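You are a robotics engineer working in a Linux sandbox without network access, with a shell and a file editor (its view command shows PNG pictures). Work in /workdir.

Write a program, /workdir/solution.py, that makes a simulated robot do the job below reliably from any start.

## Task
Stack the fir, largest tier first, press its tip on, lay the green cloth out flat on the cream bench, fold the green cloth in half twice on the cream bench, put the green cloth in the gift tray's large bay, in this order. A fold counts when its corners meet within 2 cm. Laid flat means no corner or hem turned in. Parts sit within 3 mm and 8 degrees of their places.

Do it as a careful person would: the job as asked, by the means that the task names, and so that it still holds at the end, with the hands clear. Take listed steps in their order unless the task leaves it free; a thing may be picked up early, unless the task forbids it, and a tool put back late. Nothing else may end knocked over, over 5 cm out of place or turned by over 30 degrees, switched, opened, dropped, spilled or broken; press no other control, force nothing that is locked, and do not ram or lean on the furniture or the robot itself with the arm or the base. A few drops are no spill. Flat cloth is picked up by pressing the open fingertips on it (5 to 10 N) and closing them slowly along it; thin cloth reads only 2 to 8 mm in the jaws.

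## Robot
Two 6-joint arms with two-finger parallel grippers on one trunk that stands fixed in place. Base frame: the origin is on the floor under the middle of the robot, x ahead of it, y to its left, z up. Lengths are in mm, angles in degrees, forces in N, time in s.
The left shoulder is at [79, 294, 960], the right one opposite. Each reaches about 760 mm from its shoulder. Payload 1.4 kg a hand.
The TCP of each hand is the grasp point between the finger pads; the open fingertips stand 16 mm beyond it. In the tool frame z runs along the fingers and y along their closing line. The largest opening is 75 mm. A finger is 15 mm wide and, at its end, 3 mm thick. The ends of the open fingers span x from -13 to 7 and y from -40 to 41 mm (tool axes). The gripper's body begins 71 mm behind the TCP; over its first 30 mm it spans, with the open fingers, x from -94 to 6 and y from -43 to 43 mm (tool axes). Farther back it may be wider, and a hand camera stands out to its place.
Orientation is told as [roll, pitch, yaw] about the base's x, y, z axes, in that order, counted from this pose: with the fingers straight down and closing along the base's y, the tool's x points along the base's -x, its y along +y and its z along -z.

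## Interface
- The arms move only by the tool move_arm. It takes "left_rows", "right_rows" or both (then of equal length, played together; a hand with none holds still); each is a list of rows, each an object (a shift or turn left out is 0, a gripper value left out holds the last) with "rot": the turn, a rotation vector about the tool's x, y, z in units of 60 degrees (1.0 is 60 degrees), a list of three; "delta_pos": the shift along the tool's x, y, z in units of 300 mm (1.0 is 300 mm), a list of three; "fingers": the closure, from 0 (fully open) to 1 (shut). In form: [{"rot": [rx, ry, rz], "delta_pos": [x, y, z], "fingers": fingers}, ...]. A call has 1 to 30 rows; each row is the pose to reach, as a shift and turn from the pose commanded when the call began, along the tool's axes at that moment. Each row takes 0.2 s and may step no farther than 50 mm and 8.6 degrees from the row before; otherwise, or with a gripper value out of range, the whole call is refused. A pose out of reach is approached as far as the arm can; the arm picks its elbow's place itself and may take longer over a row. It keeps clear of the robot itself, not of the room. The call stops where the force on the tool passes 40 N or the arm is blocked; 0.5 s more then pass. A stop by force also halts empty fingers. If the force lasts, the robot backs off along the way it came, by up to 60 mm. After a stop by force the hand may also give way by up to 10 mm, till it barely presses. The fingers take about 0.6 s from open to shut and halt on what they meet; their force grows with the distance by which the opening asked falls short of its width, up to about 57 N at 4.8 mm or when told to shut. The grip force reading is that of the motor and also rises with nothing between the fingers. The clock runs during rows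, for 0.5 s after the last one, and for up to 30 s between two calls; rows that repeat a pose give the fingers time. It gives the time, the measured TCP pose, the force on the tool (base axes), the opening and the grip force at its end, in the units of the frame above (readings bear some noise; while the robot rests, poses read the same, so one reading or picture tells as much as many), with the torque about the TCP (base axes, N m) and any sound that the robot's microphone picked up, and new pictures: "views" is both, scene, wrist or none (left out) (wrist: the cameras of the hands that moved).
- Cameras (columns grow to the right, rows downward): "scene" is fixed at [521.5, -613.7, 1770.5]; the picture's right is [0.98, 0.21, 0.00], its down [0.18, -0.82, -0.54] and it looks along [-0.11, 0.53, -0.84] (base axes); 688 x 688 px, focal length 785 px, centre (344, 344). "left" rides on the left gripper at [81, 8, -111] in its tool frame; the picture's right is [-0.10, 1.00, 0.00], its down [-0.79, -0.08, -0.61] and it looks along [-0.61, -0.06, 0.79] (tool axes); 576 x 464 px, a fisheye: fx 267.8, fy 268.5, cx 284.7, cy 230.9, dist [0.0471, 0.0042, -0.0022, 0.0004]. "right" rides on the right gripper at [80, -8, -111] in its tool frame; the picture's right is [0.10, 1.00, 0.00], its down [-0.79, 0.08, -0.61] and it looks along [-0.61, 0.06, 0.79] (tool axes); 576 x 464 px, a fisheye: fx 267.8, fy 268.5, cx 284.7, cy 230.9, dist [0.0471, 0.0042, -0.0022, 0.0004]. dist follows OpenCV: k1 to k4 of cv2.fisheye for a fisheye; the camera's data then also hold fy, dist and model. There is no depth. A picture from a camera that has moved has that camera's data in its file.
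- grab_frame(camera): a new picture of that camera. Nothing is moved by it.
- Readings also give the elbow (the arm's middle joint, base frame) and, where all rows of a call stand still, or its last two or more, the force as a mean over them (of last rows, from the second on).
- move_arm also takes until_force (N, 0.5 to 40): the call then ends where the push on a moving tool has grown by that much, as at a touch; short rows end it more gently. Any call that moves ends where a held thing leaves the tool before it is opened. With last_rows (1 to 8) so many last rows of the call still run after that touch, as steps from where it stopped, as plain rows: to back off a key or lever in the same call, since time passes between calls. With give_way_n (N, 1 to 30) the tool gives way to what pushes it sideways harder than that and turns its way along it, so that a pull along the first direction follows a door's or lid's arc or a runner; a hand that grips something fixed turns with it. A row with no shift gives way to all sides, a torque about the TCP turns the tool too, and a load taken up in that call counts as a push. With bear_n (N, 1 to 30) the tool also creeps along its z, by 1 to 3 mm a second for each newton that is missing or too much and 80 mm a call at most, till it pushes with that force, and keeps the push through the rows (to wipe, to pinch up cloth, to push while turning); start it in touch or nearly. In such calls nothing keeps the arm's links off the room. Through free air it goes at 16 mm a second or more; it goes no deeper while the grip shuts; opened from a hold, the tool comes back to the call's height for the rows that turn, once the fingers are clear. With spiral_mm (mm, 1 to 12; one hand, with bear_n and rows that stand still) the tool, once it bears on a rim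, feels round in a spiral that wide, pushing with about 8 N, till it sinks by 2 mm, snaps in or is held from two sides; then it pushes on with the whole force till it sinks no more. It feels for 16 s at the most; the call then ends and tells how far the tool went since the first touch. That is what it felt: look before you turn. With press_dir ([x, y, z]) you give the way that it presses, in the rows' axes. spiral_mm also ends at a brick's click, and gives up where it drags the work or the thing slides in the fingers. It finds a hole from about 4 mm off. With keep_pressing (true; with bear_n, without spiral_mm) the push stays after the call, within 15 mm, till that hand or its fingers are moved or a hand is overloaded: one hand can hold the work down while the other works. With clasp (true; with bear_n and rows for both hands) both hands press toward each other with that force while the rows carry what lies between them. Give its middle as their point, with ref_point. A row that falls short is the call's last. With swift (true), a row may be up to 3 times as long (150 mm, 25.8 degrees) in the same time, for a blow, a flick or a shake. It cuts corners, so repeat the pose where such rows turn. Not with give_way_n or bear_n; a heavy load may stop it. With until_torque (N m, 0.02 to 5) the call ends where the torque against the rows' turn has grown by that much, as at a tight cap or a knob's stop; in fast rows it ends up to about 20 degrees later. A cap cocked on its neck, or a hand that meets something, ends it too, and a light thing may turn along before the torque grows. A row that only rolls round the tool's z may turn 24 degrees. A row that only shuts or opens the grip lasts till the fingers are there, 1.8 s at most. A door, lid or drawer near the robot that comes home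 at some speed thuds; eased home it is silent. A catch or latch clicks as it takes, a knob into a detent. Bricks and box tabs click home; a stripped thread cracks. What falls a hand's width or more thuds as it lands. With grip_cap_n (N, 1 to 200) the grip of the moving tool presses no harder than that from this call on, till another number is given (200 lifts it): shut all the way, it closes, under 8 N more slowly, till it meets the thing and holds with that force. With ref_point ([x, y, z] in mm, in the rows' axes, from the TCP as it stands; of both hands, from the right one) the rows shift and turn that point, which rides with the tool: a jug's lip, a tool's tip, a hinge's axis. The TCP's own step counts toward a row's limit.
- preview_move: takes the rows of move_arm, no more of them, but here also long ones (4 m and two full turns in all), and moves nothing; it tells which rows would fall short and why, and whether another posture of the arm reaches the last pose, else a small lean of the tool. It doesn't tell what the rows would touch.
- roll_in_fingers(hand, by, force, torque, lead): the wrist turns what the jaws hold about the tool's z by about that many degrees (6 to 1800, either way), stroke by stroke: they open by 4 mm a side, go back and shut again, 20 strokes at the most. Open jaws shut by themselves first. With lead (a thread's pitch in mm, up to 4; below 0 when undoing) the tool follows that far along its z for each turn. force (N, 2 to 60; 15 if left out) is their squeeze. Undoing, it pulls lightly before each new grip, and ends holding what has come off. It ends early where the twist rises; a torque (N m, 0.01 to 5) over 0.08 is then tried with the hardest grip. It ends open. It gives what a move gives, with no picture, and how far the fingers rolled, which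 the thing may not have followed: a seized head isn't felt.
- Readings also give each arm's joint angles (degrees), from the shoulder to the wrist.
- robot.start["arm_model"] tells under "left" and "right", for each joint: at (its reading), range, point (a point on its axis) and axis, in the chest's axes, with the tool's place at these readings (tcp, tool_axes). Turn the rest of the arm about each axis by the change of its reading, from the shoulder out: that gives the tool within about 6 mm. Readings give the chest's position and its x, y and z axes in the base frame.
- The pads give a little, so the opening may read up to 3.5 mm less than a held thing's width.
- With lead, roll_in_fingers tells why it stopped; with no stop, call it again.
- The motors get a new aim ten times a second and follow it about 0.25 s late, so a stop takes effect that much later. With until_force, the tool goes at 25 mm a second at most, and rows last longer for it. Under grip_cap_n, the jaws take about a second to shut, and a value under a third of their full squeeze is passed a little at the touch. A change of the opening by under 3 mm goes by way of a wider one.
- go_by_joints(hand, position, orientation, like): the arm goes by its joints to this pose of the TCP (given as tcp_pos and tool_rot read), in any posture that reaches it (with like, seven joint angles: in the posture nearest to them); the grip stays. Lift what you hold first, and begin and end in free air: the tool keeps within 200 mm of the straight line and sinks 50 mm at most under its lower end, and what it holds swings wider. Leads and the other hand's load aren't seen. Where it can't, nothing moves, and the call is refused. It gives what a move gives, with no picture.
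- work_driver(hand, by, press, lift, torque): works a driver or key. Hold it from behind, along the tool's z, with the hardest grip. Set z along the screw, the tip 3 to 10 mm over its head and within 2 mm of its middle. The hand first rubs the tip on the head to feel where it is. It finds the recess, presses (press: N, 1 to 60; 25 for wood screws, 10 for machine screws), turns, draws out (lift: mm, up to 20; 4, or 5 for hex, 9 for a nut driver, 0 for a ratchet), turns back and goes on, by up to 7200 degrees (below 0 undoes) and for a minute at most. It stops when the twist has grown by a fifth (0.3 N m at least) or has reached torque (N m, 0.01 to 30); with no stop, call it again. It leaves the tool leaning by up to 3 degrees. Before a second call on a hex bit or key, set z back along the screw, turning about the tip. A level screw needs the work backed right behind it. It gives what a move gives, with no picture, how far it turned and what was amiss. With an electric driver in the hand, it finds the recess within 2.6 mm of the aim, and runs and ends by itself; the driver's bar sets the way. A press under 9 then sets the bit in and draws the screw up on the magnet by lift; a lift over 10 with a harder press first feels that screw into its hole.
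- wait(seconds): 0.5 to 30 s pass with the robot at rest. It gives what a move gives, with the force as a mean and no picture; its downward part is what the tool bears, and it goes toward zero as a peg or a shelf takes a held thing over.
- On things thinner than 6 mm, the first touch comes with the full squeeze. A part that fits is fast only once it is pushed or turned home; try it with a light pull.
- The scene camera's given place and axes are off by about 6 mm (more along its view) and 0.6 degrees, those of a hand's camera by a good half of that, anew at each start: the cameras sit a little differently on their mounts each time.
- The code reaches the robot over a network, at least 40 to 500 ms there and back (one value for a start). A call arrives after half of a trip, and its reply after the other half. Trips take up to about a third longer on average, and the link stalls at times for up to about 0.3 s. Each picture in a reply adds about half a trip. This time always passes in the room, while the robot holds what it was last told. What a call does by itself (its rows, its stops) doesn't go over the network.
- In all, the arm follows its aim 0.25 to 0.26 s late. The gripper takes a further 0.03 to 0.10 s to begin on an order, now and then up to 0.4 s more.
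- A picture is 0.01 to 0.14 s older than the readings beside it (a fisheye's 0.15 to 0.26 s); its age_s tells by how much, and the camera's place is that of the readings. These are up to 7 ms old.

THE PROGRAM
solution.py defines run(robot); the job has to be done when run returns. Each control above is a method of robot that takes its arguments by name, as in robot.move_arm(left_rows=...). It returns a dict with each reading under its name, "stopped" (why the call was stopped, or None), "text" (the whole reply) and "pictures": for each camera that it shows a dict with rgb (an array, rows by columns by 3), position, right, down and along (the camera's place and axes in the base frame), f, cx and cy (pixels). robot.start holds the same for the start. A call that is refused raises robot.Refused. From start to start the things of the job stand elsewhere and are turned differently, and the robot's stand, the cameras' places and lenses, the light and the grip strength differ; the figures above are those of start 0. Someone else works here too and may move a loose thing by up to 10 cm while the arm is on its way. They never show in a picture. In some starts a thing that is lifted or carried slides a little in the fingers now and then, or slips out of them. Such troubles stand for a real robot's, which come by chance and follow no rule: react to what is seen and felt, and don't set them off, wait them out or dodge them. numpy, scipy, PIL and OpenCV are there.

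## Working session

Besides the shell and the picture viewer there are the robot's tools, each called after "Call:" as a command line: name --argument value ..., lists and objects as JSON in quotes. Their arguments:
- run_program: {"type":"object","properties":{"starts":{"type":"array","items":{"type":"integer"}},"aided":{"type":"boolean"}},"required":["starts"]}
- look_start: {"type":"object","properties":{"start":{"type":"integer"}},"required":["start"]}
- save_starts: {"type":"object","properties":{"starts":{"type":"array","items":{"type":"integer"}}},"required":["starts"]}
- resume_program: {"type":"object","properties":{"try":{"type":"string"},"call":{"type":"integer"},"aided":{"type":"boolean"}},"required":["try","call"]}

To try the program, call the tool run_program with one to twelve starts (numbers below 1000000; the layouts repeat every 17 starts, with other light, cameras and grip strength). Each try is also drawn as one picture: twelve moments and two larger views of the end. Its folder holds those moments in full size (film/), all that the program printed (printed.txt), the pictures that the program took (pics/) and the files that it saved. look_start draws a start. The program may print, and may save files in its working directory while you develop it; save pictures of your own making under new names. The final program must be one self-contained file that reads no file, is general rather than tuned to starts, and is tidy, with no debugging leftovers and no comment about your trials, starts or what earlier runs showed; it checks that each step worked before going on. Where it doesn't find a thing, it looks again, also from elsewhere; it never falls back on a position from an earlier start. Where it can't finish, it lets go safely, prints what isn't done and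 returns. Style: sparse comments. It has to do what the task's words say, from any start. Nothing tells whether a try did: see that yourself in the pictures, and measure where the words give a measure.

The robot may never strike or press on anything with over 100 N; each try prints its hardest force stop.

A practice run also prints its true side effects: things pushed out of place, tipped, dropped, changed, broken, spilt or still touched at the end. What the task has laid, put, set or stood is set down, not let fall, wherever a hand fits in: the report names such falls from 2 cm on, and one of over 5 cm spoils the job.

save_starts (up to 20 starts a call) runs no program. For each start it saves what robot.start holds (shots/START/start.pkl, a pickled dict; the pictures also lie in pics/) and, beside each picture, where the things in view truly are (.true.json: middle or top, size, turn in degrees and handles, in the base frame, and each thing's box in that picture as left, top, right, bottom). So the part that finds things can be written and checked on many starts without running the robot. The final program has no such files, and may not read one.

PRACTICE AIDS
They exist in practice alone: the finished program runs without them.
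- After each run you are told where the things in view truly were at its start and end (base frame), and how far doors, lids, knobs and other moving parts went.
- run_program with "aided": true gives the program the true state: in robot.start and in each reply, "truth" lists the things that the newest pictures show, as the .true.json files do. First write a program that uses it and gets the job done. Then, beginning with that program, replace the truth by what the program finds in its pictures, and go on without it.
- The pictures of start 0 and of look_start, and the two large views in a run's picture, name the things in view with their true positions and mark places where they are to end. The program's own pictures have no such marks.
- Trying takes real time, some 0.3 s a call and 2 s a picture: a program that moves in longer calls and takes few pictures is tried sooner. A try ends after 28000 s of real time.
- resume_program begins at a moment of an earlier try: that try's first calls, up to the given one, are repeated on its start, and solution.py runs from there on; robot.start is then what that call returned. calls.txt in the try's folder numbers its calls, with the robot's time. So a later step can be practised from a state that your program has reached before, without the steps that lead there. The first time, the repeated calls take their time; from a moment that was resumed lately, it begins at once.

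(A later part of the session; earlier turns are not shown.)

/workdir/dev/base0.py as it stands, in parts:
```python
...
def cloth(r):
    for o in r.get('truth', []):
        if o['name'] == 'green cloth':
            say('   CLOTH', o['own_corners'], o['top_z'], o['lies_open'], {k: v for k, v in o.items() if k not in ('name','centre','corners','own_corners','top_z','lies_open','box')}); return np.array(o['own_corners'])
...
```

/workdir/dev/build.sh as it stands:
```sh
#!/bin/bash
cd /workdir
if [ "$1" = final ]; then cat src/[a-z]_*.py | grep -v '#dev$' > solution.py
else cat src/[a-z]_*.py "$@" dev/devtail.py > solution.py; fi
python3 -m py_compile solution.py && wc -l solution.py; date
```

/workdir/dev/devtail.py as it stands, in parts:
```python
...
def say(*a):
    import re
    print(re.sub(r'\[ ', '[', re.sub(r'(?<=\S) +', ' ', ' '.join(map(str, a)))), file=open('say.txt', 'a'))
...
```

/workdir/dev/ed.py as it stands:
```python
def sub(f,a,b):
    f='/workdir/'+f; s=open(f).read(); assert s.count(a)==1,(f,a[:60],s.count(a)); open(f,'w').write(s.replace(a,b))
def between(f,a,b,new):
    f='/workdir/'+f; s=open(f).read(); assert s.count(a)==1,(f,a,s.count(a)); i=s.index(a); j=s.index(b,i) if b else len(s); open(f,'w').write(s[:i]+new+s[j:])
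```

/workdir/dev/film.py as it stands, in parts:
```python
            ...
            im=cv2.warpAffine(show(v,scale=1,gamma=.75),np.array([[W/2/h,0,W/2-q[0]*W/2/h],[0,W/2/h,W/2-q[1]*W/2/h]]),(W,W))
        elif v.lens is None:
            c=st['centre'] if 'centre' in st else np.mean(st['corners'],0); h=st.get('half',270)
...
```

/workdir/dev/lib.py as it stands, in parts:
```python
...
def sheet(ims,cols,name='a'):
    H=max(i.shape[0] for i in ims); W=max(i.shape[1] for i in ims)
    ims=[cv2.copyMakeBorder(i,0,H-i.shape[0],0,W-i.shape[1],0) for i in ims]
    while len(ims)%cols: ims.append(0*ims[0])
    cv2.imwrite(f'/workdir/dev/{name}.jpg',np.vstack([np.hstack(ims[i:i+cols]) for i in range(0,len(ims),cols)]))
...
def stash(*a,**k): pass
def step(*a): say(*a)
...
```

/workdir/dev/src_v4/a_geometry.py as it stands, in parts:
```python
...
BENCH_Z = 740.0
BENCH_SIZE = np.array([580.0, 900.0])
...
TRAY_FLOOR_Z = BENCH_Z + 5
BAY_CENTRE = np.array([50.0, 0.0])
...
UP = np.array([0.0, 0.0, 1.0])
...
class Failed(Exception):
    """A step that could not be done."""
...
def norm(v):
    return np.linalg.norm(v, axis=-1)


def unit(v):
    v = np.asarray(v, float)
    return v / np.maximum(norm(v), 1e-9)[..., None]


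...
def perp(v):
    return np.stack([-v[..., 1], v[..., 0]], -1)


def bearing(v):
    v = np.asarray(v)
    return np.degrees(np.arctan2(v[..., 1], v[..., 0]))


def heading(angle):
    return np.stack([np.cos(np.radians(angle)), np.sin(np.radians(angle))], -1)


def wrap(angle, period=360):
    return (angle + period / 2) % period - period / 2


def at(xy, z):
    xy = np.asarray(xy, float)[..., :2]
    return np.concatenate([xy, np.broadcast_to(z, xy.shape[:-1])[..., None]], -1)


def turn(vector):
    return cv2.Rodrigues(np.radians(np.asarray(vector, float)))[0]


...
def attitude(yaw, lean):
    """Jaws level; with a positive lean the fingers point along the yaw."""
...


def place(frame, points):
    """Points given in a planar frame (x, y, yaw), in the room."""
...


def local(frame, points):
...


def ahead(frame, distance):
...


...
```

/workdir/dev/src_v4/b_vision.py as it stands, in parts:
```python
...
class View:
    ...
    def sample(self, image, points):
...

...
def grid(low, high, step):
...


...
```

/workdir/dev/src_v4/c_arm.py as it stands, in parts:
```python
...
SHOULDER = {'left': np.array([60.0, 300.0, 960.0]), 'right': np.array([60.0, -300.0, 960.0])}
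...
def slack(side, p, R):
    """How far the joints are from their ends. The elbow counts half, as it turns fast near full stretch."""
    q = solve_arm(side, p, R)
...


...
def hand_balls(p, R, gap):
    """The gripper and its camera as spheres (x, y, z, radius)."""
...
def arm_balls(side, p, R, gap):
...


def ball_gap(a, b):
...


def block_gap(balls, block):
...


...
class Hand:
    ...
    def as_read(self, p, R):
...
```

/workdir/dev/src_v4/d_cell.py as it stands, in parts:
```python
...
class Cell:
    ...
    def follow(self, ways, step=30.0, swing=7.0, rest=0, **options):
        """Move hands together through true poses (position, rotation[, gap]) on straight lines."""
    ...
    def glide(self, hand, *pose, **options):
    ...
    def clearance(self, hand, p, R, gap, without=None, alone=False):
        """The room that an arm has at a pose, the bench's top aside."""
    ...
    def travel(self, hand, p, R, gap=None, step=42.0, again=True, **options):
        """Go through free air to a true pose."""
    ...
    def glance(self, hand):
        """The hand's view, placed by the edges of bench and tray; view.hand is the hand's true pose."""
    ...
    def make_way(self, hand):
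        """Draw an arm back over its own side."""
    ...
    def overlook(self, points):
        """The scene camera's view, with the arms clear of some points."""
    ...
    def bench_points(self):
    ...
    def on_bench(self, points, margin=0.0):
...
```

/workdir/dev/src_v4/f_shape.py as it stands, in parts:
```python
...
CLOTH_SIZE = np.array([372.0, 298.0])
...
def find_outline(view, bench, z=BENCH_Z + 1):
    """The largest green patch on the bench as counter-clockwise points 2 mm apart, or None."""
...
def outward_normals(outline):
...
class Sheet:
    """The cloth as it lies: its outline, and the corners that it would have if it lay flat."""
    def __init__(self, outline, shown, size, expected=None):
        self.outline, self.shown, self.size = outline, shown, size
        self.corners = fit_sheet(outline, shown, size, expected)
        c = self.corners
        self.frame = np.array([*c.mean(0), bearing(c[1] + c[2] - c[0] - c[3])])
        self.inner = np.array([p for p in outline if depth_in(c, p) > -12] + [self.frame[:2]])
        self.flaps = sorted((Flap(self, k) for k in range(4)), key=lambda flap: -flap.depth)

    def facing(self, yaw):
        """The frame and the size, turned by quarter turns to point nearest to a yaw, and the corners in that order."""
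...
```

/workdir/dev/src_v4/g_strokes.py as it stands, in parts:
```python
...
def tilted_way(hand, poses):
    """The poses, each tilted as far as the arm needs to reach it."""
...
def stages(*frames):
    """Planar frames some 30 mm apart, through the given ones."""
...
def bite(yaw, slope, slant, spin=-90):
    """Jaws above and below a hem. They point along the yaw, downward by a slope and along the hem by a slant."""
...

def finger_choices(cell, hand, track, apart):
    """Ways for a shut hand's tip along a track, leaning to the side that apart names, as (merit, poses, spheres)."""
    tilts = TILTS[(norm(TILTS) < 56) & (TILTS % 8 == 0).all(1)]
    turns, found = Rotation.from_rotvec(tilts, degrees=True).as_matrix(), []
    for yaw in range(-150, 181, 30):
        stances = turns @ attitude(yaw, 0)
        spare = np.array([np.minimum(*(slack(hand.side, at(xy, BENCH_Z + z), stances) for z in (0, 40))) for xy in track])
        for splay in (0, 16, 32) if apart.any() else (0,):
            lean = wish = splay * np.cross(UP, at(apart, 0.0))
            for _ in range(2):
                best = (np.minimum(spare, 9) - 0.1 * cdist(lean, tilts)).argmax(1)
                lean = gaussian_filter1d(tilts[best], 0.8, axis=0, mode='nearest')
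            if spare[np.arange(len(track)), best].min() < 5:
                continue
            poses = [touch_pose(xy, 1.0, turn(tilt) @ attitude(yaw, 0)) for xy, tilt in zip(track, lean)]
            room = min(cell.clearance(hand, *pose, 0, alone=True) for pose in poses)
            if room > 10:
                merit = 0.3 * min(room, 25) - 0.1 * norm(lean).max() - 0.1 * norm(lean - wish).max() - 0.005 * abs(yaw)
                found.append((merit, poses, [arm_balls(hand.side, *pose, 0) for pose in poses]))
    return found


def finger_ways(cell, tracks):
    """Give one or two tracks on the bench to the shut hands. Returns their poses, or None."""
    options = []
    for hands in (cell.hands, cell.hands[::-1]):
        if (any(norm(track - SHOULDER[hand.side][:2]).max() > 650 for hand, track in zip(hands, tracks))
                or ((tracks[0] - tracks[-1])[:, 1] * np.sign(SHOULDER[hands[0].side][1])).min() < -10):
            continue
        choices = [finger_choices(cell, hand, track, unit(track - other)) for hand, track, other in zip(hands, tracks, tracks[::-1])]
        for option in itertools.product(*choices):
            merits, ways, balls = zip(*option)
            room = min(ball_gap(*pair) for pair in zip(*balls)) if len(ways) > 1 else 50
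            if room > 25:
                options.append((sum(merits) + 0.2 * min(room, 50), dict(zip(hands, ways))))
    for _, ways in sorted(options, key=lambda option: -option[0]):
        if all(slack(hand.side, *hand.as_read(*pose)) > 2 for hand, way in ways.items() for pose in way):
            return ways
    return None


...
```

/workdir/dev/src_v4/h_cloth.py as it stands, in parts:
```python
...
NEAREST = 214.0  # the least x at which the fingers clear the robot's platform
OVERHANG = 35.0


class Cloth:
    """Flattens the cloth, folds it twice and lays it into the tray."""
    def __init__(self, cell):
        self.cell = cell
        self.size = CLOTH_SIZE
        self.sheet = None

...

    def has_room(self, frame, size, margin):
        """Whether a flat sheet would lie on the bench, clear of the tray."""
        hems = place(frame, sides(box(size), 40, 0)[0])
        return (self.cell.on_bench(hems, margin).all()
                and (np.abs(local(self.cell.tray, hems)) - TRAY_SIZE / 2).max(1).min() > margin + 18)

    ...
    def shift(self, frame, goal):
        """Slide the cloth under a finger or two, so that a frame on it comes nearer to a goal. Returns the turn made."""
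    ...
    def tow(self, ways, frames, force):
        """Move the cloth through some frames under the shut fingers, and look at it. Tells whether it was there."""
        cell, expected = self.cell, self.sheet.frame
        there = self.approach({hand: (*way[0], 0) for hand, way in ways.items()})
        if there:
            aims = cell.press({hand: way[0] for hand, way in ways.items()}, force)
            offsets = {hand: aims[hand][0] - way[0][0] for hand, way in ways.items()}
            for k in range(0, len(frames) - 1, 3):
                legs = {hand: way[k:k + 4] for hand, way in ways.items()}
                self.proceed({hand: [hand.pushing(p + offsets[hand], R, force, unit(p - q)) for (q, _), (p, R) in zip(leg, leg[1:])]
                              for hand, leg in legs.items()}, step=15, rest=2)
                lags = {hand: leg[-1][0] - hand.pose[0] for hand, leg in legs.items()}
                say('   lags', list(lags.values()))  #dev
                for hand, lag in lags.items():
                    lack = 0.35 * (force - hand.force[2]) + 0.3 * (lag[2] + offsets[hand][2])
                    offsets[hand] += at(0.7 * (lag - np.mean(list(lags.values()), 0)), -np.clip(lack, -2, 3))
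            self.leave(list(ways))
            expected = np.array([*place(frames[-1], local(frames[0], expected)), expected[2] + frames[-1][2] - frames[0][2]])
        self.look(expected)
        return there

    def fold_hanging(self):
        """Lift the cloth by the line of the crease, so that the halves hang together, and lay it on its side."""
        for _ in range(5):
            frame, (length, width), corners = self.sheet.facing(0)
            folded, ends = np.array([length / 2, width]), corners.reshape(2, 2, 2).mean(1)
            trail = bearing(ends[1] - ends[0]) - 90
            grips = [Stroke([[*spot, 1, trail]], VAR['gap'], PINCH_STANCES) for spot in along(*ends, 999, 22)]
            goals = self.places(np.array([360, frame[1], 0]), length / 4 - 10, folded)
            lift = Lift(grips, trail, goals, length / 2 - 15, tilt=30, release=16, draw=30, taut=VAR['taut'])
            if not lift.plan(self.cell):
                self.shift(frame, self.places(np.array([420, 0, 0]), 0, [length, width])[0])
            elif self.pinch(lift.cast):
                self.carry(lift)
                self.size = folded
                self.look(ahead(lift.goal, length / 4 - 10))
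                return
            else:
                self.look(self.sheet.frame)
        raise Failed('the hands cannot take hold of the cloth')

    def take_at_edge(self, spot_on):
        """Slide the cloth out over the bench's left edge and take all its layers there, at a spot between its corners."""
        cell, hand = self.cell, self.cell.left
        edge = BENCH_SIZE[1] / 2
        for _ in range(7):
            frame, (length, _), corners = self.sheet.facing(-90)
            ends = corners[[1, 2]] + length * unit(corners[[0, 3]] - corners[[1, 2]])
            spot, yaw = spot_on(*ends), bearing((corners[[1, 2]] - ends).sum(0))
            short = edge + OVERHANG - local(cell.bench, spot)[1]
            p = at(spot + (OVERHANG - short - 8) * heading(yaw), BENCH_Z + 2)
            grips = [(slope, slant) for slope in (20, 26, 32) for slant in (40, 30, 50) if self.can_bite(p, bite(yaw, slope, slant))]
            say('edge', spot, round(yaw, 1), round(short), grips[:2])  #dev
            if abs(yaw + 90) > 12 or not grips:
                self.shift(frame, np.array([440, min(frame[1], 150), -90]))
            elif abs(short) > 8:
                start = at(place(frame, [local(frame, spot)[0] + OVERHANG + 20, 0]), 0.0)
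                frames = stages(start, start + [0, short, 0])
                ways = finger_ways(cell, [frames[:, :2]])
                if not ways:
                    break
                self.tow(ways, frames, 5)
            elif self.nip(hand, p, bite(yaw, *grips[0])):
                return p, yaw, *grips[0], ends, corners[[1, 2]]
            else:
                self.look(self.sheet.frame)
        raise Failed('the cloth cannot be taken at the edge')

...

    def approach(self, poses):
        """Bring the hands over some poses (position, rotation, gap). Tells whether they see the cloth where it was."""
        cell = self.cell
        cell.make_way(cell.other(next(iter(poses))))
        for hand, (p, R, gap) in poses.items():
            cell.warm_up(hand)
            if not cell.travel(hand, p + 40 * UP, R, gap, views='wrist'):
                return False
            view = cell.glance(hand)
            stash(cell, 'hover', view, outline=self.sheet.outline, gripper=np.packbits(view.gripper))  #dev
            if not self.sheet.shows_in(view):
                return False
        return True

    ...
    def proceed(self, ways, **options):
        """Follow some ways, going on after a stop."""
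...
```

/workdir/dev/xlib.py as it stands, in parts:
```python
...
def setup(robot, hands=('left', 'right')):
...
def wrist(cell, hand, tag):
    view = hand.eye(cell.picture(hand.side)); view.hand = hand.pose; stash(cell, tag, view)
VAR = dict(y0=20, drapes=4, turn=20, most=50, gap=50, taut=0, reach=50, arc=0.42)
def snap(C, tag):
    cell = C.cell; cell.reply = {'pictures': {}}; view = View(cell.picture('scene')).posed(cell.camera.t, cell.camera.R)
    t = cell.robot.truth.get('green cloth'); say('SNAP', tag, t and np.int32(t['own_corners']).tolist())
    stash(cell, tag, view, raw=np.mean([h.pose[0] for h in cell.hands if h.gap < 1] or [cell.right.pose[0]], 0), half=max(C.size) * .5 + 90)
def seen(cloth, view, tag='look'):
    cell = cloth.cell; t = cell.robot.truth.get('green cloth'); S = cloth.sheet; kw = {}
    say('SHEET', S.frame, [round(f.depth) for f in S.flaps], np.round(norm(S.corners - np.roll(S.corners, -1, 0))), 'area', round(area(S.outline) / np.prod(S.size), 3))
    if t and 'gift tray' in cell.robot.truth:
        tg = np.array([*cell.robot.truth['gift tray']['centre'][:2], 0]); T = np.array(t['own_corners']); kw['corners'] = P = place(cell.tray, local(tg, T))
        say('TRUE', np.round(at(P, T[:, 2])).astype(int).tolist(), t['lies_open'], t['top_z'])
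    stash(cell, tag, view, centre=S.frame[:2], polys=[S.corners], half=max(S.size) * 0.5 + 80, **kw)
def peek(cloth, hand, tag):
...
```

View /workdir/dev/a.jpg

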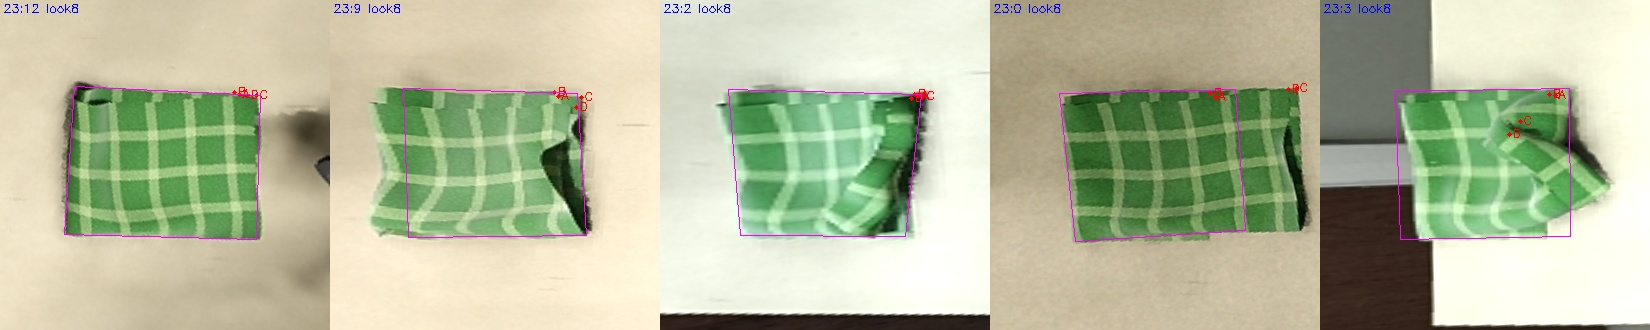

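```bash
cd /workdir/dev; cat > e1.py <<'E'
from ed import *
H='src/h_cloth.py'
sub(H,"OVERHANG = 35.0\n","BITE_OFF_EDGE = 7.0\n")
between(H,"    def take_at_edge(","    def approach(",'''    def off_edge(self, point):
        """How far a point is beyond the bench's left edge."""
        return local(self.cell.bench, point)[1] - BENCH_SIZE[1] / 2

    def edge_grip(self, spot, yaw):
        """Position, slope and slant for the left hand where a line from a spot crosses the left edge, or None."""
        cell = self.cell
        p = at(spot + (self.off_edge(spot) - BITE_OFF_EDGE) * heading(yaw), BENCH_Z + 1)
        for slope, slant in itertools.product((20, 26, 32), (45, 52, 38)):
            R = bite(-90, slope, slant)
            balls = hand_balls(p, R, 60)
            if (all(slack('left', *cell.left.as_read(q, R)) > 3 and cell.clearance(cell.left, q, R, 60, alone=True) > 3
                    for q in (p, p + 30 * UP, at(p - 55 * R[:, 2], p[2])))
                    and block_gap(balls[norm(balls[:, :3] - p) > 45], (cell.bench, BENCH_SIZE, 0, BENCH_Z)) > 2):
                return p, slope, slant
        return None

    def push_out(self, finger, goal):
        """Slide and turn the cloth under one finger, from one frame to another."""
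        frames = stages(finger, (finger + 3 * goal) / 4, goal)
        ways = finger_ways(self.cell, [frames[:, :2]], frames[:, 2] - finger[2])
        say('push', finger, goal, bool(ways))  #dev
        if not ways:
            raise Failed('the cloth is out of reach')
        return self.tow(ways, frames, 5)

    def nip(self, p, R, gap, thickness):
        """Scoop up what hangs over the edge with the lower finger and shut the upper one on it."""
        cell, hand = self.cell, self.cell.left
        back, across = -at(unit(R[:2, 2]), 0.0), R[:, 1] * np.sign(R[2, 1])

        def lower_tip(out, rise, gap=gap):
            return p + out * back + rise * UP + gap / 2 * across, R, gap

        cell.travel(hand, *lower_tip(45, 40), views='wrist')
        stash(cell, 'edge', cell.glance(hand))  #dev
        cell.follow({hand: [lower_tip(62, 0), lower_tip(55, -33), lower_tip(3, -33)]}, step=14, rest=1)
        wrist(cell, hand, 'in')  #dev
        cell.follow({hand: [lower_tip(4, -20), lower_tip(10, -9), lower_tip(10, 1), lower_tip(0, 1)]}, step=7, rest=1)
        wrist(cell, hand, 'in')  #dev
        cell.follow({hand: [lower_tip(0, 1, k * gap) for k in (0.7, 0.45, 0.25, 0.1, 0)]}, rest=2)
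        say('PINCH', [hand.width]); wrist(cell, hand, 'in')  #dev
        if thickness[0] < hand.width < thickness[1]:
            return True
        cell.follow({hand: [lower_tip(0, 1), lower_tip(3, -33), lower_tip(55, -33), lower_tip(55, 50)]}, step=14)
        return False

    def take_end(self):
        """Slide the strip's left end out over the bench's edge and take both its layers."""
        overhang = VAR['over']
        for _ in range(8):
            frame, (length, _), corners = self.sheet.facing(-90)
            spot = corners[2] + length * unit(corners[3] - corners[2]) - VAR['reach'] * perp(heading(frame[2]))
            grip, short = self.edge_grip(spot, frame[2]), overhang - self.off_edge(spot)
            say('edge', spot, frame, length, round(short), grip)  #dev
            if abs(frame[2] + 90) > 10 or not grip:
                self.shift(frame, np.array([440, min(frame[1], 150), -90]))
            elif abs(short) > 6:
                finger = ahead(frame, max(overhang, overhang - short) + 22 - length / 2)
                self.push_out(finger, finger + [0, short, 0])
            elif self.nip(grip[0], bite(-90, *grip[1:]), 60, (2.0, 5.0)):
                return *grip, local(frame, grip[0]) - local(frame, spot) - [0, VAR['reach']]
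            else:
                self.look(self.sheet.frame)
        raise Failed('the cloth cannot be taken at the edge')

    def fold_over(self):
        """Take the strip's left end and lay it on its right end."""
        hand = self.cell.left
        p, slope, slant, (inward, aside) = self.take_end()
        frame, size, corners = self.sheet.facing(-90)
        yaw = frame[2]
        q = at(place([*corners[2], yaw], [-inward - VAR['less'], aside]), p[2])
        forward, span = unit(q - p), norm(q - p)
        say('grip', inward, aside, q)  #dev
        knots = [(p + 0.13 * span * forward + 0.15 * span * UP, slope + 20), ((p + q) / 2 + VAR['arc'] * span * UP, VAR['mid'])]
        knots += [(q + a * forward + b * UP, angle) for a, b, angle in VAR['land']]
        for spot, angle in knots: self.proceed({hand: [(spot, bite(yaw, angle, slant - 90 - yaw))]}, step=12); VAR.get('film') and snap(self, 'half')  #dev
        q, R = knots[-1][0], bite(yaw, knots[-1][1], slant - 90 - yaw)
        self.cell.glide(hand, q, R, rest=1); wrist(self.cell, hand, 'down'); snap(self, 'down')  #dev
        self.let_go(hand, [(q + a * forward + b * UP, R) for a, b in VAR['draw']], VAR['open'])
        self.size, self.height = size * [0.5, 1] - [5, 0], 9.0
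        self.inspect(ahead([*corners[1:3].mean(0), yaw], -self.size[0] / 2))

    def let_go(self, hand, way, gap):
        """Open the jaws a little and draw them out from under the cloth."""
        self.proceed({hand: [(*pose, gap) for pose in tilted_way(hand, way)]}, step=10)

    def take_corner(self):
        """Turn the packet's closed corner out over the bench's edge and take it. Returns the grip and the packet's frame."""
        cell = self.cell
        for _ in range(5):
            frame, size, corners = self.sheet.facing(-110)
            corner = np.array([*corners[0], frame[2]])
            goal = np.array([430, place(cell.bench, [430 - cell.bench[0], BENCH_SIZE[1] / 2 + VAR['corner']])[1], -128.0])
            grip = self.edge_grip(goal[:2], goal[2] + 45)
            if not grip:
                break
            if self.push_out(*(np.array([*place(f, [52, 48]), f[2]]) for f in (corner, goal))):
                corner = np.array([*goal[:2], self.sheet.facing(-110)[0][2]])
                say('corner', corner, self.sheet.facing(-110)[2][0], grip)  #dev
                if self.nip(grip[0], bite(-90, *grip[1:]), 72, (2.8, 12)):
                    return *grip, corner, size
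                self.inspect(self.sheet.frame)
        raise Failed('the cloth cannot be taken at the edge')

    def pack(self):
        """Take the packet by its closed corner, pass it to the right hand and draw it into the large bay."""
        cell, left, right = self.cell, self.cell.left, self.cell.right
        p, slope, slant, corner, size = self.take_corner()
        plumb = np.array([*p[:2], bearing(place(corner, size / 2) - p[:2])])
        hang, inward = norm(place(corner, size) - p[:2]), at(heading(plumb[2]), 0.0)
        meet, yaw = np.array([360, 10, BENCH_Z + hang + 25]), -160
        hung = slant - 90 - plumb[2]
        self.proceed({left: [(p + 10 * inward + 20 * UP, bite(-90, slope + 10, slant)), (at(p + 0.8 * hang * inward, meet[2]), bite(-90, 85, hung)),
                             (meet, bite(yaw, 90, hung))]}, step=16, rest=2)
        depth, lean = VAR['depth'], VAR['lean']
        down, aside = local(plumb, place(corner, [depth, size[1] / 2 + VAR['side']]))
        q, R = meet + at(aside * heading(yaw + 90), -down), bite(yaw, 90, lean + corner[2] - plumb[2])
        say('meet', down, aside, hung, lean + corner[2] - plumb[2], slack('left', meet, bite(yaw, 90, hung)), slack('right', q, R), slack('right', q - 75 * R[:, 2], R), ball_gap(left.balls, arm_balls('right', q, R, 10)))  #dev
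        for _ in range(3):
            cell.travel(right, q - 80 * R[:, 2] + at(25 * heading(yaw + 90), 0.0), R, 70, views='wrist')
            stash(cell, 'meet', cell.glance(right)); snap(self, 'pass')  #dev
            cell.follow({right: [(q, R, gap) for gap in (70, 45, 25, 10, 0)]}, step=12, rest=2)
            say('PINCH', [right.width]); wrist(cell, right, 'meet'); snap(self, 'pass')  #dev
            if right.width > 2.8:
                break
            cell.follow({right: [(q, R, 70), (q - 80 * R[:, 2], R)]})
        else:
            raise Failed('the right hand did not get hold of the cloth')
        L = bite(yaw, 90, hung)
        cell.follow({left: [(meet, L, 40), (meet - 70 * L[:, 2], L)]}, step=14)
        cell.make_way(left)
        bay = np.array([*place(cell.tray, BAY_CENTRE), cell.tray[2] - 90])
        hang, trail = size[0] - depth, at(heading(bay[2]), 0.0)
        end = at(place(bay, [depth - size[0] / 2 + VAR['end'], VAR['side']]), TRAY_FLOOR_Z + 16)
        over = end + (hang + 45) * trail + (hang + 10) * UP
        first, last = np.array([yaw, 90, lean + corner[2] - plumb[2]]), np.array([bay[2], 85, lean])
        way = [(q + t * (over + 15 * UP - q) + 25 * np.sin(np.pi * t ** 0.5) * UP, bite(*first + np.minimum([t, t, 3 * t], 1) * (last - first))) for t in np.linspace(0, 1, 13)[1:]]
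        way += [(over + t * (end - over), bite(bay[2], 85 - 30 * t, lean)) for t in np.linspace(0, 1, 9)]
        way = tilted_way(right, way)
        for n in (13, 4): self.proceed({right: way[:n]}, step=20); snap(self, 'over'); way = way[n:]  #dev
        self.proceed({right: way}, step=16, rest=1)
        snap(self, 'over')  #dev
        self.let_go(right, [(end - a * trail + b * UP, way[-1][1]) for a, b in ((0, 3), (25, 15), (45, 40), (50, 80))], 24)
        self.height = 12.0
        self.look(bay + [0, 0, wrap(self.sheet.frame[2] - corner[2], 180)])

''')
between(H,"        self.size = CLOTH_SIZE","    def has_room(",'''        self.size, self.height = CLOTH_SIZE, 1.0
        self.sheet = None

    def note(self, view, expected):
        """Take the cloth's shape from a view. Returns the share of its outline that is hidden, or None."""
        outline = find_outline(view, self.cell.bench, BENCH_Z + self.height)
        if outline is None:
            return None
        hidden = view.sample(view.blind, at(outline + 5 * outward_normals(outline), BENCH_Z + self.height))
        self.sheet = Sheet(outline, ~hidden & self.cell.on_bench(outline, 3 + self.height), self.size, expected)
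        seen(self, view)  #dev
        return hidden.mean()

    def look(self, expected=None):
        cell = self.cell
        for _ in range(3):
            points = cell.bench_points() if expected is None else at(
                place(expected, grid(-self.size / 2 - 45, self.size / 2 + 60, 30).reshape(-1, 2)), BENCH_Z)
            hidden = self.note(cell.overlook(points), expected)
            if hidden == 0 or hidden and expected is not None and norm(self.sheet.frame[:2] - expected[:2]) < 40:
                return
            expected = None if hidden is None else self.sheet.frame
        if hidden is None:
            raise Failed('the cloth was not found')

    def inspect(self, expected):
        """Look straight down at the cloth with the left hand."""
        cell, hand = self.cell, self.cell.left
        R = attitude(bearing(expected[:2] - SHOULDER['left'][:2]), -15)
        p = at(expected, BENCH_Z + 260) - R @ [60, 0, -127]
        cell.travel(hand, *tilted_way(hand, [(p, R)] * 5)[-1], 75, views='wrist')
        view = cell.glance(hand)
        view.blind = view.blind | view.gripper
        hidden = self.note(view, expected)
        say('inspect', hidden)  #dev
        if hidden is None or hidden > 0.3:
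            self.look(expected)

''')
sub(H,"at(0.7 * (lag - np.mean(list(lags.values()), 0)),","at(0.7 * (lag - np.mean(list(lags.values()), 0) * (len(lags) - 1)),")
sub(H,'''                self.size = folded
                self.look(ahead(lift.goal, length / 4 - 10))
''','''                self.size, self.height = folded, 3.0
                self.look(ahead(lift.goal, length / 4 - 10))
                self.size = self.sheet.size = self.sheet.measured
''')
sub('src/f_shape.py',"        self.inner =","        self.measured = norm(c - np.roll(c, -1, 0)).reshape(2, 2).mean(0)\n        self.inner =")
G='src/g_strokes.py'
sub(G,"def finger_choices(cell, hand, track, apart):","def finger_choices(cell, hand, track, swings, apart):")
sub(G,'''        stances = turns @ attitude(yaw, 0)
        spare = np.array([np.minimum(*(slack(hand.side, at(xy, BENCH_Z + z), stances) for z in (0, 40))) for xy in track])
''','''        upright = [attitude(yaw + swing, 0) for swing in np.broadcast_to(swings, len(track))]
        spare = np.array([np.minimum(*(slack(hand.side, at(xy, BENCH_Z + z), turns @ R) for z in (0, 40)))
                          for xy, R in zip(track, upright)])
''')
sub(G,"turn(tilt) @ attitude(yaw, 0)) for xy, tilt in zip(track, lean)]","turn(tilt) @ R) for xy, tilt, R in zip(track, lean, upright)]")
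sub(G,"def finger_ways(cell, tracks):","def finger_ways(cell, tracks, swings=0.0):")
sub(G,"finger_choices(cell, hand, track, unit(","finger_choices(cell, hand, track, swings, unit(")
E
python3 e1.py; cat x7.py | head -30; cat xv.py | head -20; grep -n "^ *30[6-9]\|^ *31[0-1]" ../runs/023_*start12/calls.txt | cut -c1-120; ls ../runs | tail -3
```

```text
def touch_down(C, ways, forces):
    cell = C.cell; cell.make_way(cell.other(list(ways)[0]))
    for h, way in ways.items():
        cell.travel(h, way[0][0] + 40 * UP, way[0][1], 0, views='wrist'); cell.glance(h)
    sink = {}
    for h, f in zip(ways, forces):
        sink[h] = cell.press({h: ways[h][0]}, f)[h][0] - ways[h][0][0]
    return sink
def rub2(C, ways, forces, sink, a, b, step=12):
    cell = C.cell
    for k in range(a, b, 3):
        C.proceed({h: [h.pushing(p + sink[h], R, f) for p, R in ways[h][k:min(k + 3, b)]] for h, f in zip(ways, forces)}, step=step, rest=2)
        for h, f in zip(ways, forces):
            lack = 0.35 * (f - h.force[2]) + 0.3 * (ways[h][min(k + 3, b) - 1][0][2] + sink[h][2] - h.pose[0][2])
            sink[h] = sink[h] - np.clip(lack, -2, 3) * UP
def frames_between(knots, n=30):
    legs = [np.linspace(a, b, int(norm((np.array(b) - a) * [1, 1, 3]) / n) + 2)[1:] for a, b in zip(knots, knots[1:])]
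    return np.vstack([knots[:1]] + legs), np.cumsum([1] + [len(l) for l in legs])
def drape_near(C, spots, yaw, y0):
    cell = C.cell; f = C.sheet.frame.copy(); f[2] = wrap(f[2], 180); spots = np.array(spots, float); mid = spots.mean(0)
    start = np.array([*place(f, mid), f[2]]); edge = cell.bench[0] - 290; spots -= mid
    rear = -place([0, 0, yaw], spots)[:, 0].min()
    for x in range(int(max(edge + 20, 215)), 300, 10):
        end = np.array([edge + 15 + 186 + mid[0], y0 + mid[1], 0.])
        F, ends = frames_between([start, np.array([x + rear, y0 + mid[1] - 10, yaw]), end])
        ways = finger_ways(cell, [np.array([place(g, s) for g in F]) for s in spots])
        if ways: break
    say('NOTE drape x', x)
    if DRY: return
    sink = touch_down(C, ways, (9, 9)); rub2(C, ways, (9, 9), sink, 1, ends[1]); snap(C, 'hang'); cell.robot.wait(seconds=2); snap(C, 'wait')
X = dict(e0=20, off=0, h=110)
306:306 554.4 s move_arm
307:307 556.6 s move_arm
308:308 559.9 s move_arm
309:309 563.2 s move_arm
310:310 563.3 s grab_frame
311:311 566.2 s move_arm
023_start7
023_start8
023_start9
```

```bash
cd /workdir/dev; python3 - <<'E'
from ed import *
between('dev/xlib.py',"VAR = dict(y0","def snap",'''VAR = dict(y0=20, drapes=4, turn=20, most=95, gap=50, taut=0, reach=50, arc=0.42, over=29, less=6, mid=90, open=16,
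           land=[(-25, 75, 130), (8, 45, 140), (0, 14, 145)], draw=[(0, 4), (20, 6), (42, 10), (50, 70)],
           corner=45, depth=42, lean=10, side=0, end=0)
''')
sub('dev/xlib.py',"    stash(cell, tag, view, centre=S","    if view.lens is not None: tag = 'close'\n    stash(cell, tag, view, centre=S")
sub('dev/film.py',"elif v.lens is None:","elif v.lens is None or 'centre' in st:")
E
cat > x9.py <<'E'
def experiment(robot):
    cell = setup(robot); C = Cloth(cell); VAR.update(film=1)
    C.size, C.height = np.array([145., 374]), 3.; C.look(); C.size = C.sheet.size = C.sheet.measured
    step('g'); C.fold_over(); step('p'); C.pack()
E
cat t6.py; ./build.sh dev/xlib.py dev/x9.py
```

```text
from t4 import *
exec(open('x8.py').read())
for s in map(int,sys.argv[1:]):
    C,cell=mk(s); dry(C); t=time.time()
    try: cloth_job(C,s)
    except Failed as e: print('FAILED',e)
    print('==',s,round(time.time()-t))
2009 solution.py
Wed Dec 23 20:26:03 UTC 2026
```

Call:
resume_program --try "023_start12" --call 309 --aided true

```text
start 12: the program ran to its end; ended at 730 s after 89 calls; force stops 0; side effects: none; picture: runs/024_start12/film.png
truly, at the start (base frame, mm): largest fir tier middle [412.0, -43.0, 748.0], turned 80.0 degrees; large fir tier middle [508.0, -81.0, 748.0], turned 107.0 degrees; middle fir tier middle [310.0, -87.0, 748.0], turned -36.0 degrees; small fir tier middle [646.0, -115.0, 748.0], turned -69.0 degrees; smallest fir tier middle [495.0, 1.0, 748.0], turned 158.0 degrees; fir tip middle [341.0, -5.0, 755.0], turned 101.0 degrees; green cloth middle [459.0, 219.0, 742.0], its own corners [[281.0, 335.0, 741.0], [537.0, 201.0, 742.0], [656.0, 125.0, 741.0], [504.0, 253.0, 741.0]], 65% lying open; cream bench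 top [507.0, 5.0, 740.0], turned -90.0 degrees; gift tray's large bay top [482.0, -290.0, 745.0], turned -90.0 degrees; fir tree foot middle [317.0, -240.0, 809.0], turned -90.0 degrees; gift tray middle [432.0, -290.0, 755.0], turned -90.0 degrees
truly, at the end (base frame, mm): largest fir tier middle [311.0, -266.0, 787.0], turned 5.0 degrees; large fir tier middle [311.0, -266.0, 804.0], turned 47.0 degrees; middle fir tier middle [311.0, -266.0, 821.0], turned -89.0 degrees; small fir tier middle [311.0, -266.0, 838.0], turned -180.0 degrees; smallest fir tier middle [311.0, -265.0, 855.0], turned -16.0 degrees; fir tip middle [312.0, -265.0, 880.0], turned 36.0 degrees; green cloth middle [415.0, 295.0, 741.0], its own corners [[479.0, 99.0, 741.0], [482.0, 104.0, 741.0], [486.0, 477.0, 727.0], [483.0, 473.0, 728.0]], 52% lying open; cream bench top [507.0, 5.0, 740.0], turned -90.0 degrees; gift tray's large bay top [482.0, -291.0, 745.0], turned -90.0 degrees; fir tree foot middle [311.0, -265.0, 809.0], turned -90.0 degrees; gift tray middle [432.0, -291.0, 755.0], turned -90.0 degrees
<run_path>.Failed: the cloth cannot be taken at the edge
```

```bash
cd /workdir/dev; grep -v "^ *\. \|glance\|lags" ../runs/024_*/say.txt | cut -c1-170 | head -24; grep -m1 -B5 PINCH ../runs/024_*/say.txt | cut -c1-200; python3 film.py 330 6 24 -t edge0,in0,in1,in2,in4,in5
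```

```text
   RESTATE
room [514.1 11.7 0.1] [440.1 -284.7 0.2]
   RESTATE
SHEET [413.1 122.7 176.9] [6, 2, 2, 1] [151. 374. 146. 380.] area 1.021
TRUE [[482, -74, 741], [484, -70, 741], [488, 310, 744], [487, 305, 741]] 0.52 759.0
STEP g
edge [440.5 308.4] [413.1 122.7 -93.1] 376.8104501491732 182 (array([449.2, 468.3, 741. ]), 20, 45)
push [420.6 259.9 -93.1] [420.6 442.1 -93.1] True
   shows 271 1.0
SHEET [416.2 300.7 177. ] [24, 18, 2, 1] [151. 378. 146. 383.] area 0.947
TRUE [[486, 103, 741], [489, 107, 741], [490, 482, 726], [488, 477, 727]] 0.52 759.0
edge [442.7 484.7] [416.2 300.7 -93. ] 376.8104501491732 6 (array([441.8, 468.6, 741. ]), 20, 45)
PINCH [2.0]
SHEET [416.6 299.6 177. ] [22, 15, 2, 1] [151. 376. 147. 381.] area 0.947
TRUE [[486, 103, 741], [489, 107, 741], [490, 481, 727], [488, 476, 728]] 0.52 759.0
edge [443.5 484.6] [416.6 299.6 -93. ] 376.8104501491732 6 (array([442.6, 468.6, 741. ]), 20, 45)
push [423.9 436.8 -93. ] [423.9 442.8 -93. ] True
   shows 176 1.0
SHEET [416.4 303.6 176.9] [27, 21, 2, 1] [150. 378. 146. 384.] area 0.938
TRUE [[486, 105, 741], [489, 110, 741], [490, 483, 724], [488, 479, 726]] 0.52 759.0
edge [442.6 487.3] [416.4 303.6 -93.1] 376.8104501491732 3 (array([441.6, 468.6, 741. ]), 20, 45)
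PINCH [2.0]
SHEET [416.7 302.6 176.9] [25, 19, 2, 1] [150. 376. 147. 382.] area 0.939
TRUE [[486, 105, 741], [489, 110, 741], [491, 482, 725], [489, 478, 727]] 0.51 759.0
  . 21 l t 605.3 n 14 [407.2 487.9 809.2] e [-1.9 -1.3 0. ] F [-0.2 -0.1 0.3] w 60.0 
   glance left 47 / 56 twist [2.4 4.3 -3.3 1.4 -0.2 -0.5] x [2.6 -5.9 2.2 -0.8 0.1 -0.3] sd [6.9 6.9 6.8] [6.1 2.9 3.9]
  . 22 l t 608.6 n 12 [439.8 461.4 734.1] e [0.1 1. -2.1] F [0.2 1.4 -1. ] w 60.0 
  . 24 l t 611.2 n 9 [442.6 458.3 768.1] e [0.7 -0.2 -2. ] F [-0.6 2.1 -1.9] w 60.0 
  . 26 l t 613.5 n 7 [442.5 467.1 749. ] e [0.7 -1.5 7. ] F [-0.9 -1.1 3.3] w 2.0 
PINCH [2.0]
```

View /workdir/dev/a.jpg

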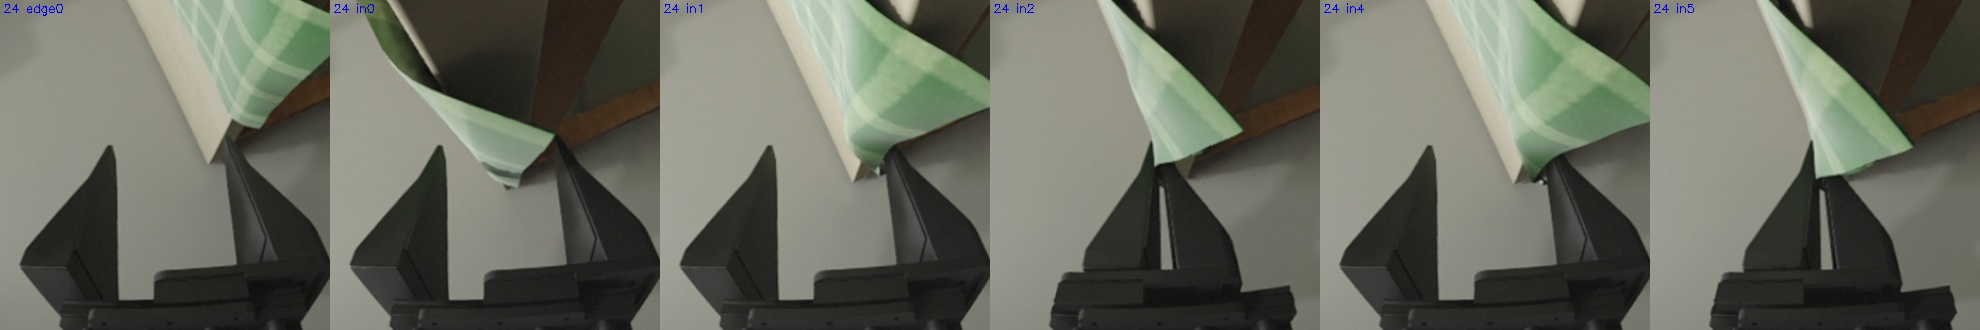

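```bash
cd /workdir/dev; sed -i 's/60, (2.0, 5.0))/60, (1.5, 5.0))/; s/BITE_OFF_EDGE = 7.0/BITE_OFF_EDGE = 8.0/; s/self.push_out(finger, finger + \[0, short, 0\])/self.push_out(finger, finger + [0, short + 3 * np.sign(short), 0])/' ../src/h_cloth.py; ./build.sh dev/xlib.py dev/x9.py
```

```text
2009 solution.py
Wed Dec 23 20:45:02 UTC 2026
```

Call:
resume_program --try "023_start12" --call 309 --aided true

```text
start 12: the program ran to its end; ended at 709 s after 79 calls; force stops 0; side effects: play cloth is still touched; picture: runs/025_start12/film.png
truly, at the start (base frame, mm): largest fir tier middle [412.0, -43.0, 748.0], turned 80.0 degrees; large fir tier middle [508.0, -81.0, 748.0], turned 107.0 degrees; middle fir tier middle [310.0, -87.0, 748.0], turned -36.0 degrees; small fir tier middle [646.0, -115.0, 748.0], turned -69.0 degrees; smallest fir tier middle [495.0, 1.0, 748.0], turned 158.0 degrees; fir tip middle [341.0, -5.0, 755.0], turned 101.0 degrees; green cloth middle [459.0, 219.0, 742.0], its own corners [[281.0, 335.0, 741.0], [537.0, 201.0, 742.0], [656.0, 125.0, 741.0], [504.0, 253.0, 741.0]], 65% lying open; cream bench top [507.0, 5.0, 740.0], turned -90.0 degrees; gift tray's large bay top [482.0, -290.0, 745.0], turned -90.0 degrees; fir tree foot middle [317.0, -240.0, 809.0], turned -90.0 degrees; gift tray middle [432.0, -290.0, 755.0], turned -90.0 degrees
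truly, at the end (base frame, mm): largest fir tier middle [311.0, -266.0, 787.0], turned 5.0 degrees; large fir tier middle [311.0, -266.0, 804.0], turned 47.0 degrees; middle fir tier middle [311.0, -266.0, 821.0], turned -89.0 degrees; small fir tier middle [311.0, -266.0, 838.0], turned -180.0 degrees; smallest fir tier middle [311.0, -265.0, 855.0], turned -16.0 degrees; fir tip middle [312.0, -265.0, 880.0], turned 36.0 degrees; green cloth middle [349.0, 10.0, 880.0], its own corners [[378.0, -24.0, 771.0], [362.0, 2.0, 766.0], [344.0, 32.0, 767.0], [342.0, 18.0, 766.0]], 12% lying open; cream bench top [507.0, 5.0, 740.0], turned -90.0 degrees; gift tray's large bay top [482.0, -291.0, 745.0], turned -90.0 degrees; fir tree foot middle [311.0, -265.0, 809.0], turned -90.0 degrees; gift tray middle [432.0, -291.0, 755.0], turned -90.0 degrees
<run_path>.Failed: the right hand did not get hold of the cloth
```

```bash
cd /workdir/dev; grep -v "^ *\. \|glance\|lags" ../runs/025_*/say.txt | cut -c1-170 | tail -n +10; python3 film.py 280 7 25 -t half,down,close,p
```

```text
SHEET [417. 304.2 177.1] [27, 21, 2, 1] [150. 379. 146. 383.] area 0.938
TRUE [[487, 106, 741], [489, 111, 741], [490, 484, 724], [489, 480, 726]] 0.52 759.0
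edge [443.3 488.3] [417. 304.2 -92.9] 376.7838563433605 2 (array([442.3, 469.6, 741. ]), 20, 45)
PINCH [2.0]
grip 18.70205920881878 -50.000000000000014 [440.1 136.2 741. ]
SNAP half [[480, 100, 741], [482, 105, 741], [482, 436, 806], [476, 438, 798]]
SNAP half [[480, 100, 741], [482, 105, 741], [478, 285, 905], [473, 299, 904]]
SNAP half [[480, 100, 741], [482, 105, 741], [468, 119, 816], [472, 136, 831]]
SNAP half [[480, 100, 741], [482, 105, 741], [474, 96, 788], [472, 107, 801]]
SNAP half [[481, 102, 741], [483, 107, 741], [472, 99, 750], [472, 110, 764]]
SNAP down [[481, 102, 741], [483, 107, 741], [472, 99, 750], [472, 110, 764]]
SHEET [424. 199.3 89.5] [16, 5, 5, 2] [183. 153. 187. 155.] area 0.987
TRUE [[488, 108, 741], [490, 112, 741], [485, 103, 741], [487, 111, 743]] 0.27 765.0
inspect 0.2765957446808511
STEP p
push [395.7 237.2 -90.5] [435.8 436. -128. ] True
   shows 220 0.9
SHEET [427.6 384.7 51.1] [29, 6, 4, 4] [183. 150. 186. 146.] area 0.951
TRUE [[427, 270, 741], [432, 273, 741], [423, 268, 741], [430, 273, 745]] 0.28 764.0
corner [430. 506.6 -128.9] [424.7 500.8] (array([434.5, 469.8, 741. ]), 20, 45)
PINCH [8.4]
meet 41.06150910978717 29.094077577284434 48.07551586785077 -25.83418298582079 25.68173788575048 17.380846227501962 6.542292915707861 -10.118437577303492
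SNAP pass [[392, -23, 777], [365, -6, 770], [347, 22, 770], [339, 9, 770]]
PINCH [2.6]
SNAP pass [[375, -17, 769], [356, 7, 764], [338, 37, 764], [336, 24, 765]]
SNAP pass [[382, -22, 772], [362, 2, 767], [344, 30, 767], [341, 18, 767]]
PINCH [2.6]
SNAP pass [[374, -17, 768], [357, 7, 764], [339, 37, 764], [336, 23, 764]]
SNAP pass [[381, -24, 772], [363, 2, 767], [344, 31, 767], [342, 18, 766]]
PINCH [2.3]
SNAP pass [[374, -16, 768], [357, 8, 764], [338, 39, 764], [337, 25, 764]]
Traceback (most recent call last):
  File "solution.py", line 2004, in run
    _run(spy)
    ~~~~^^^^^
  File "solution.py", line 1970, in experiment
    step('g'); C.fold_over(); step('p'); C.pack()
                                         ~~~~~~^^
  File "solution.py", line 1825, in pack
    raise Failed('the right hand did not get hold of the cloth')
<run_path>.Failed: the right hand did not get hold of the cloth

cpu 7.354742577
```

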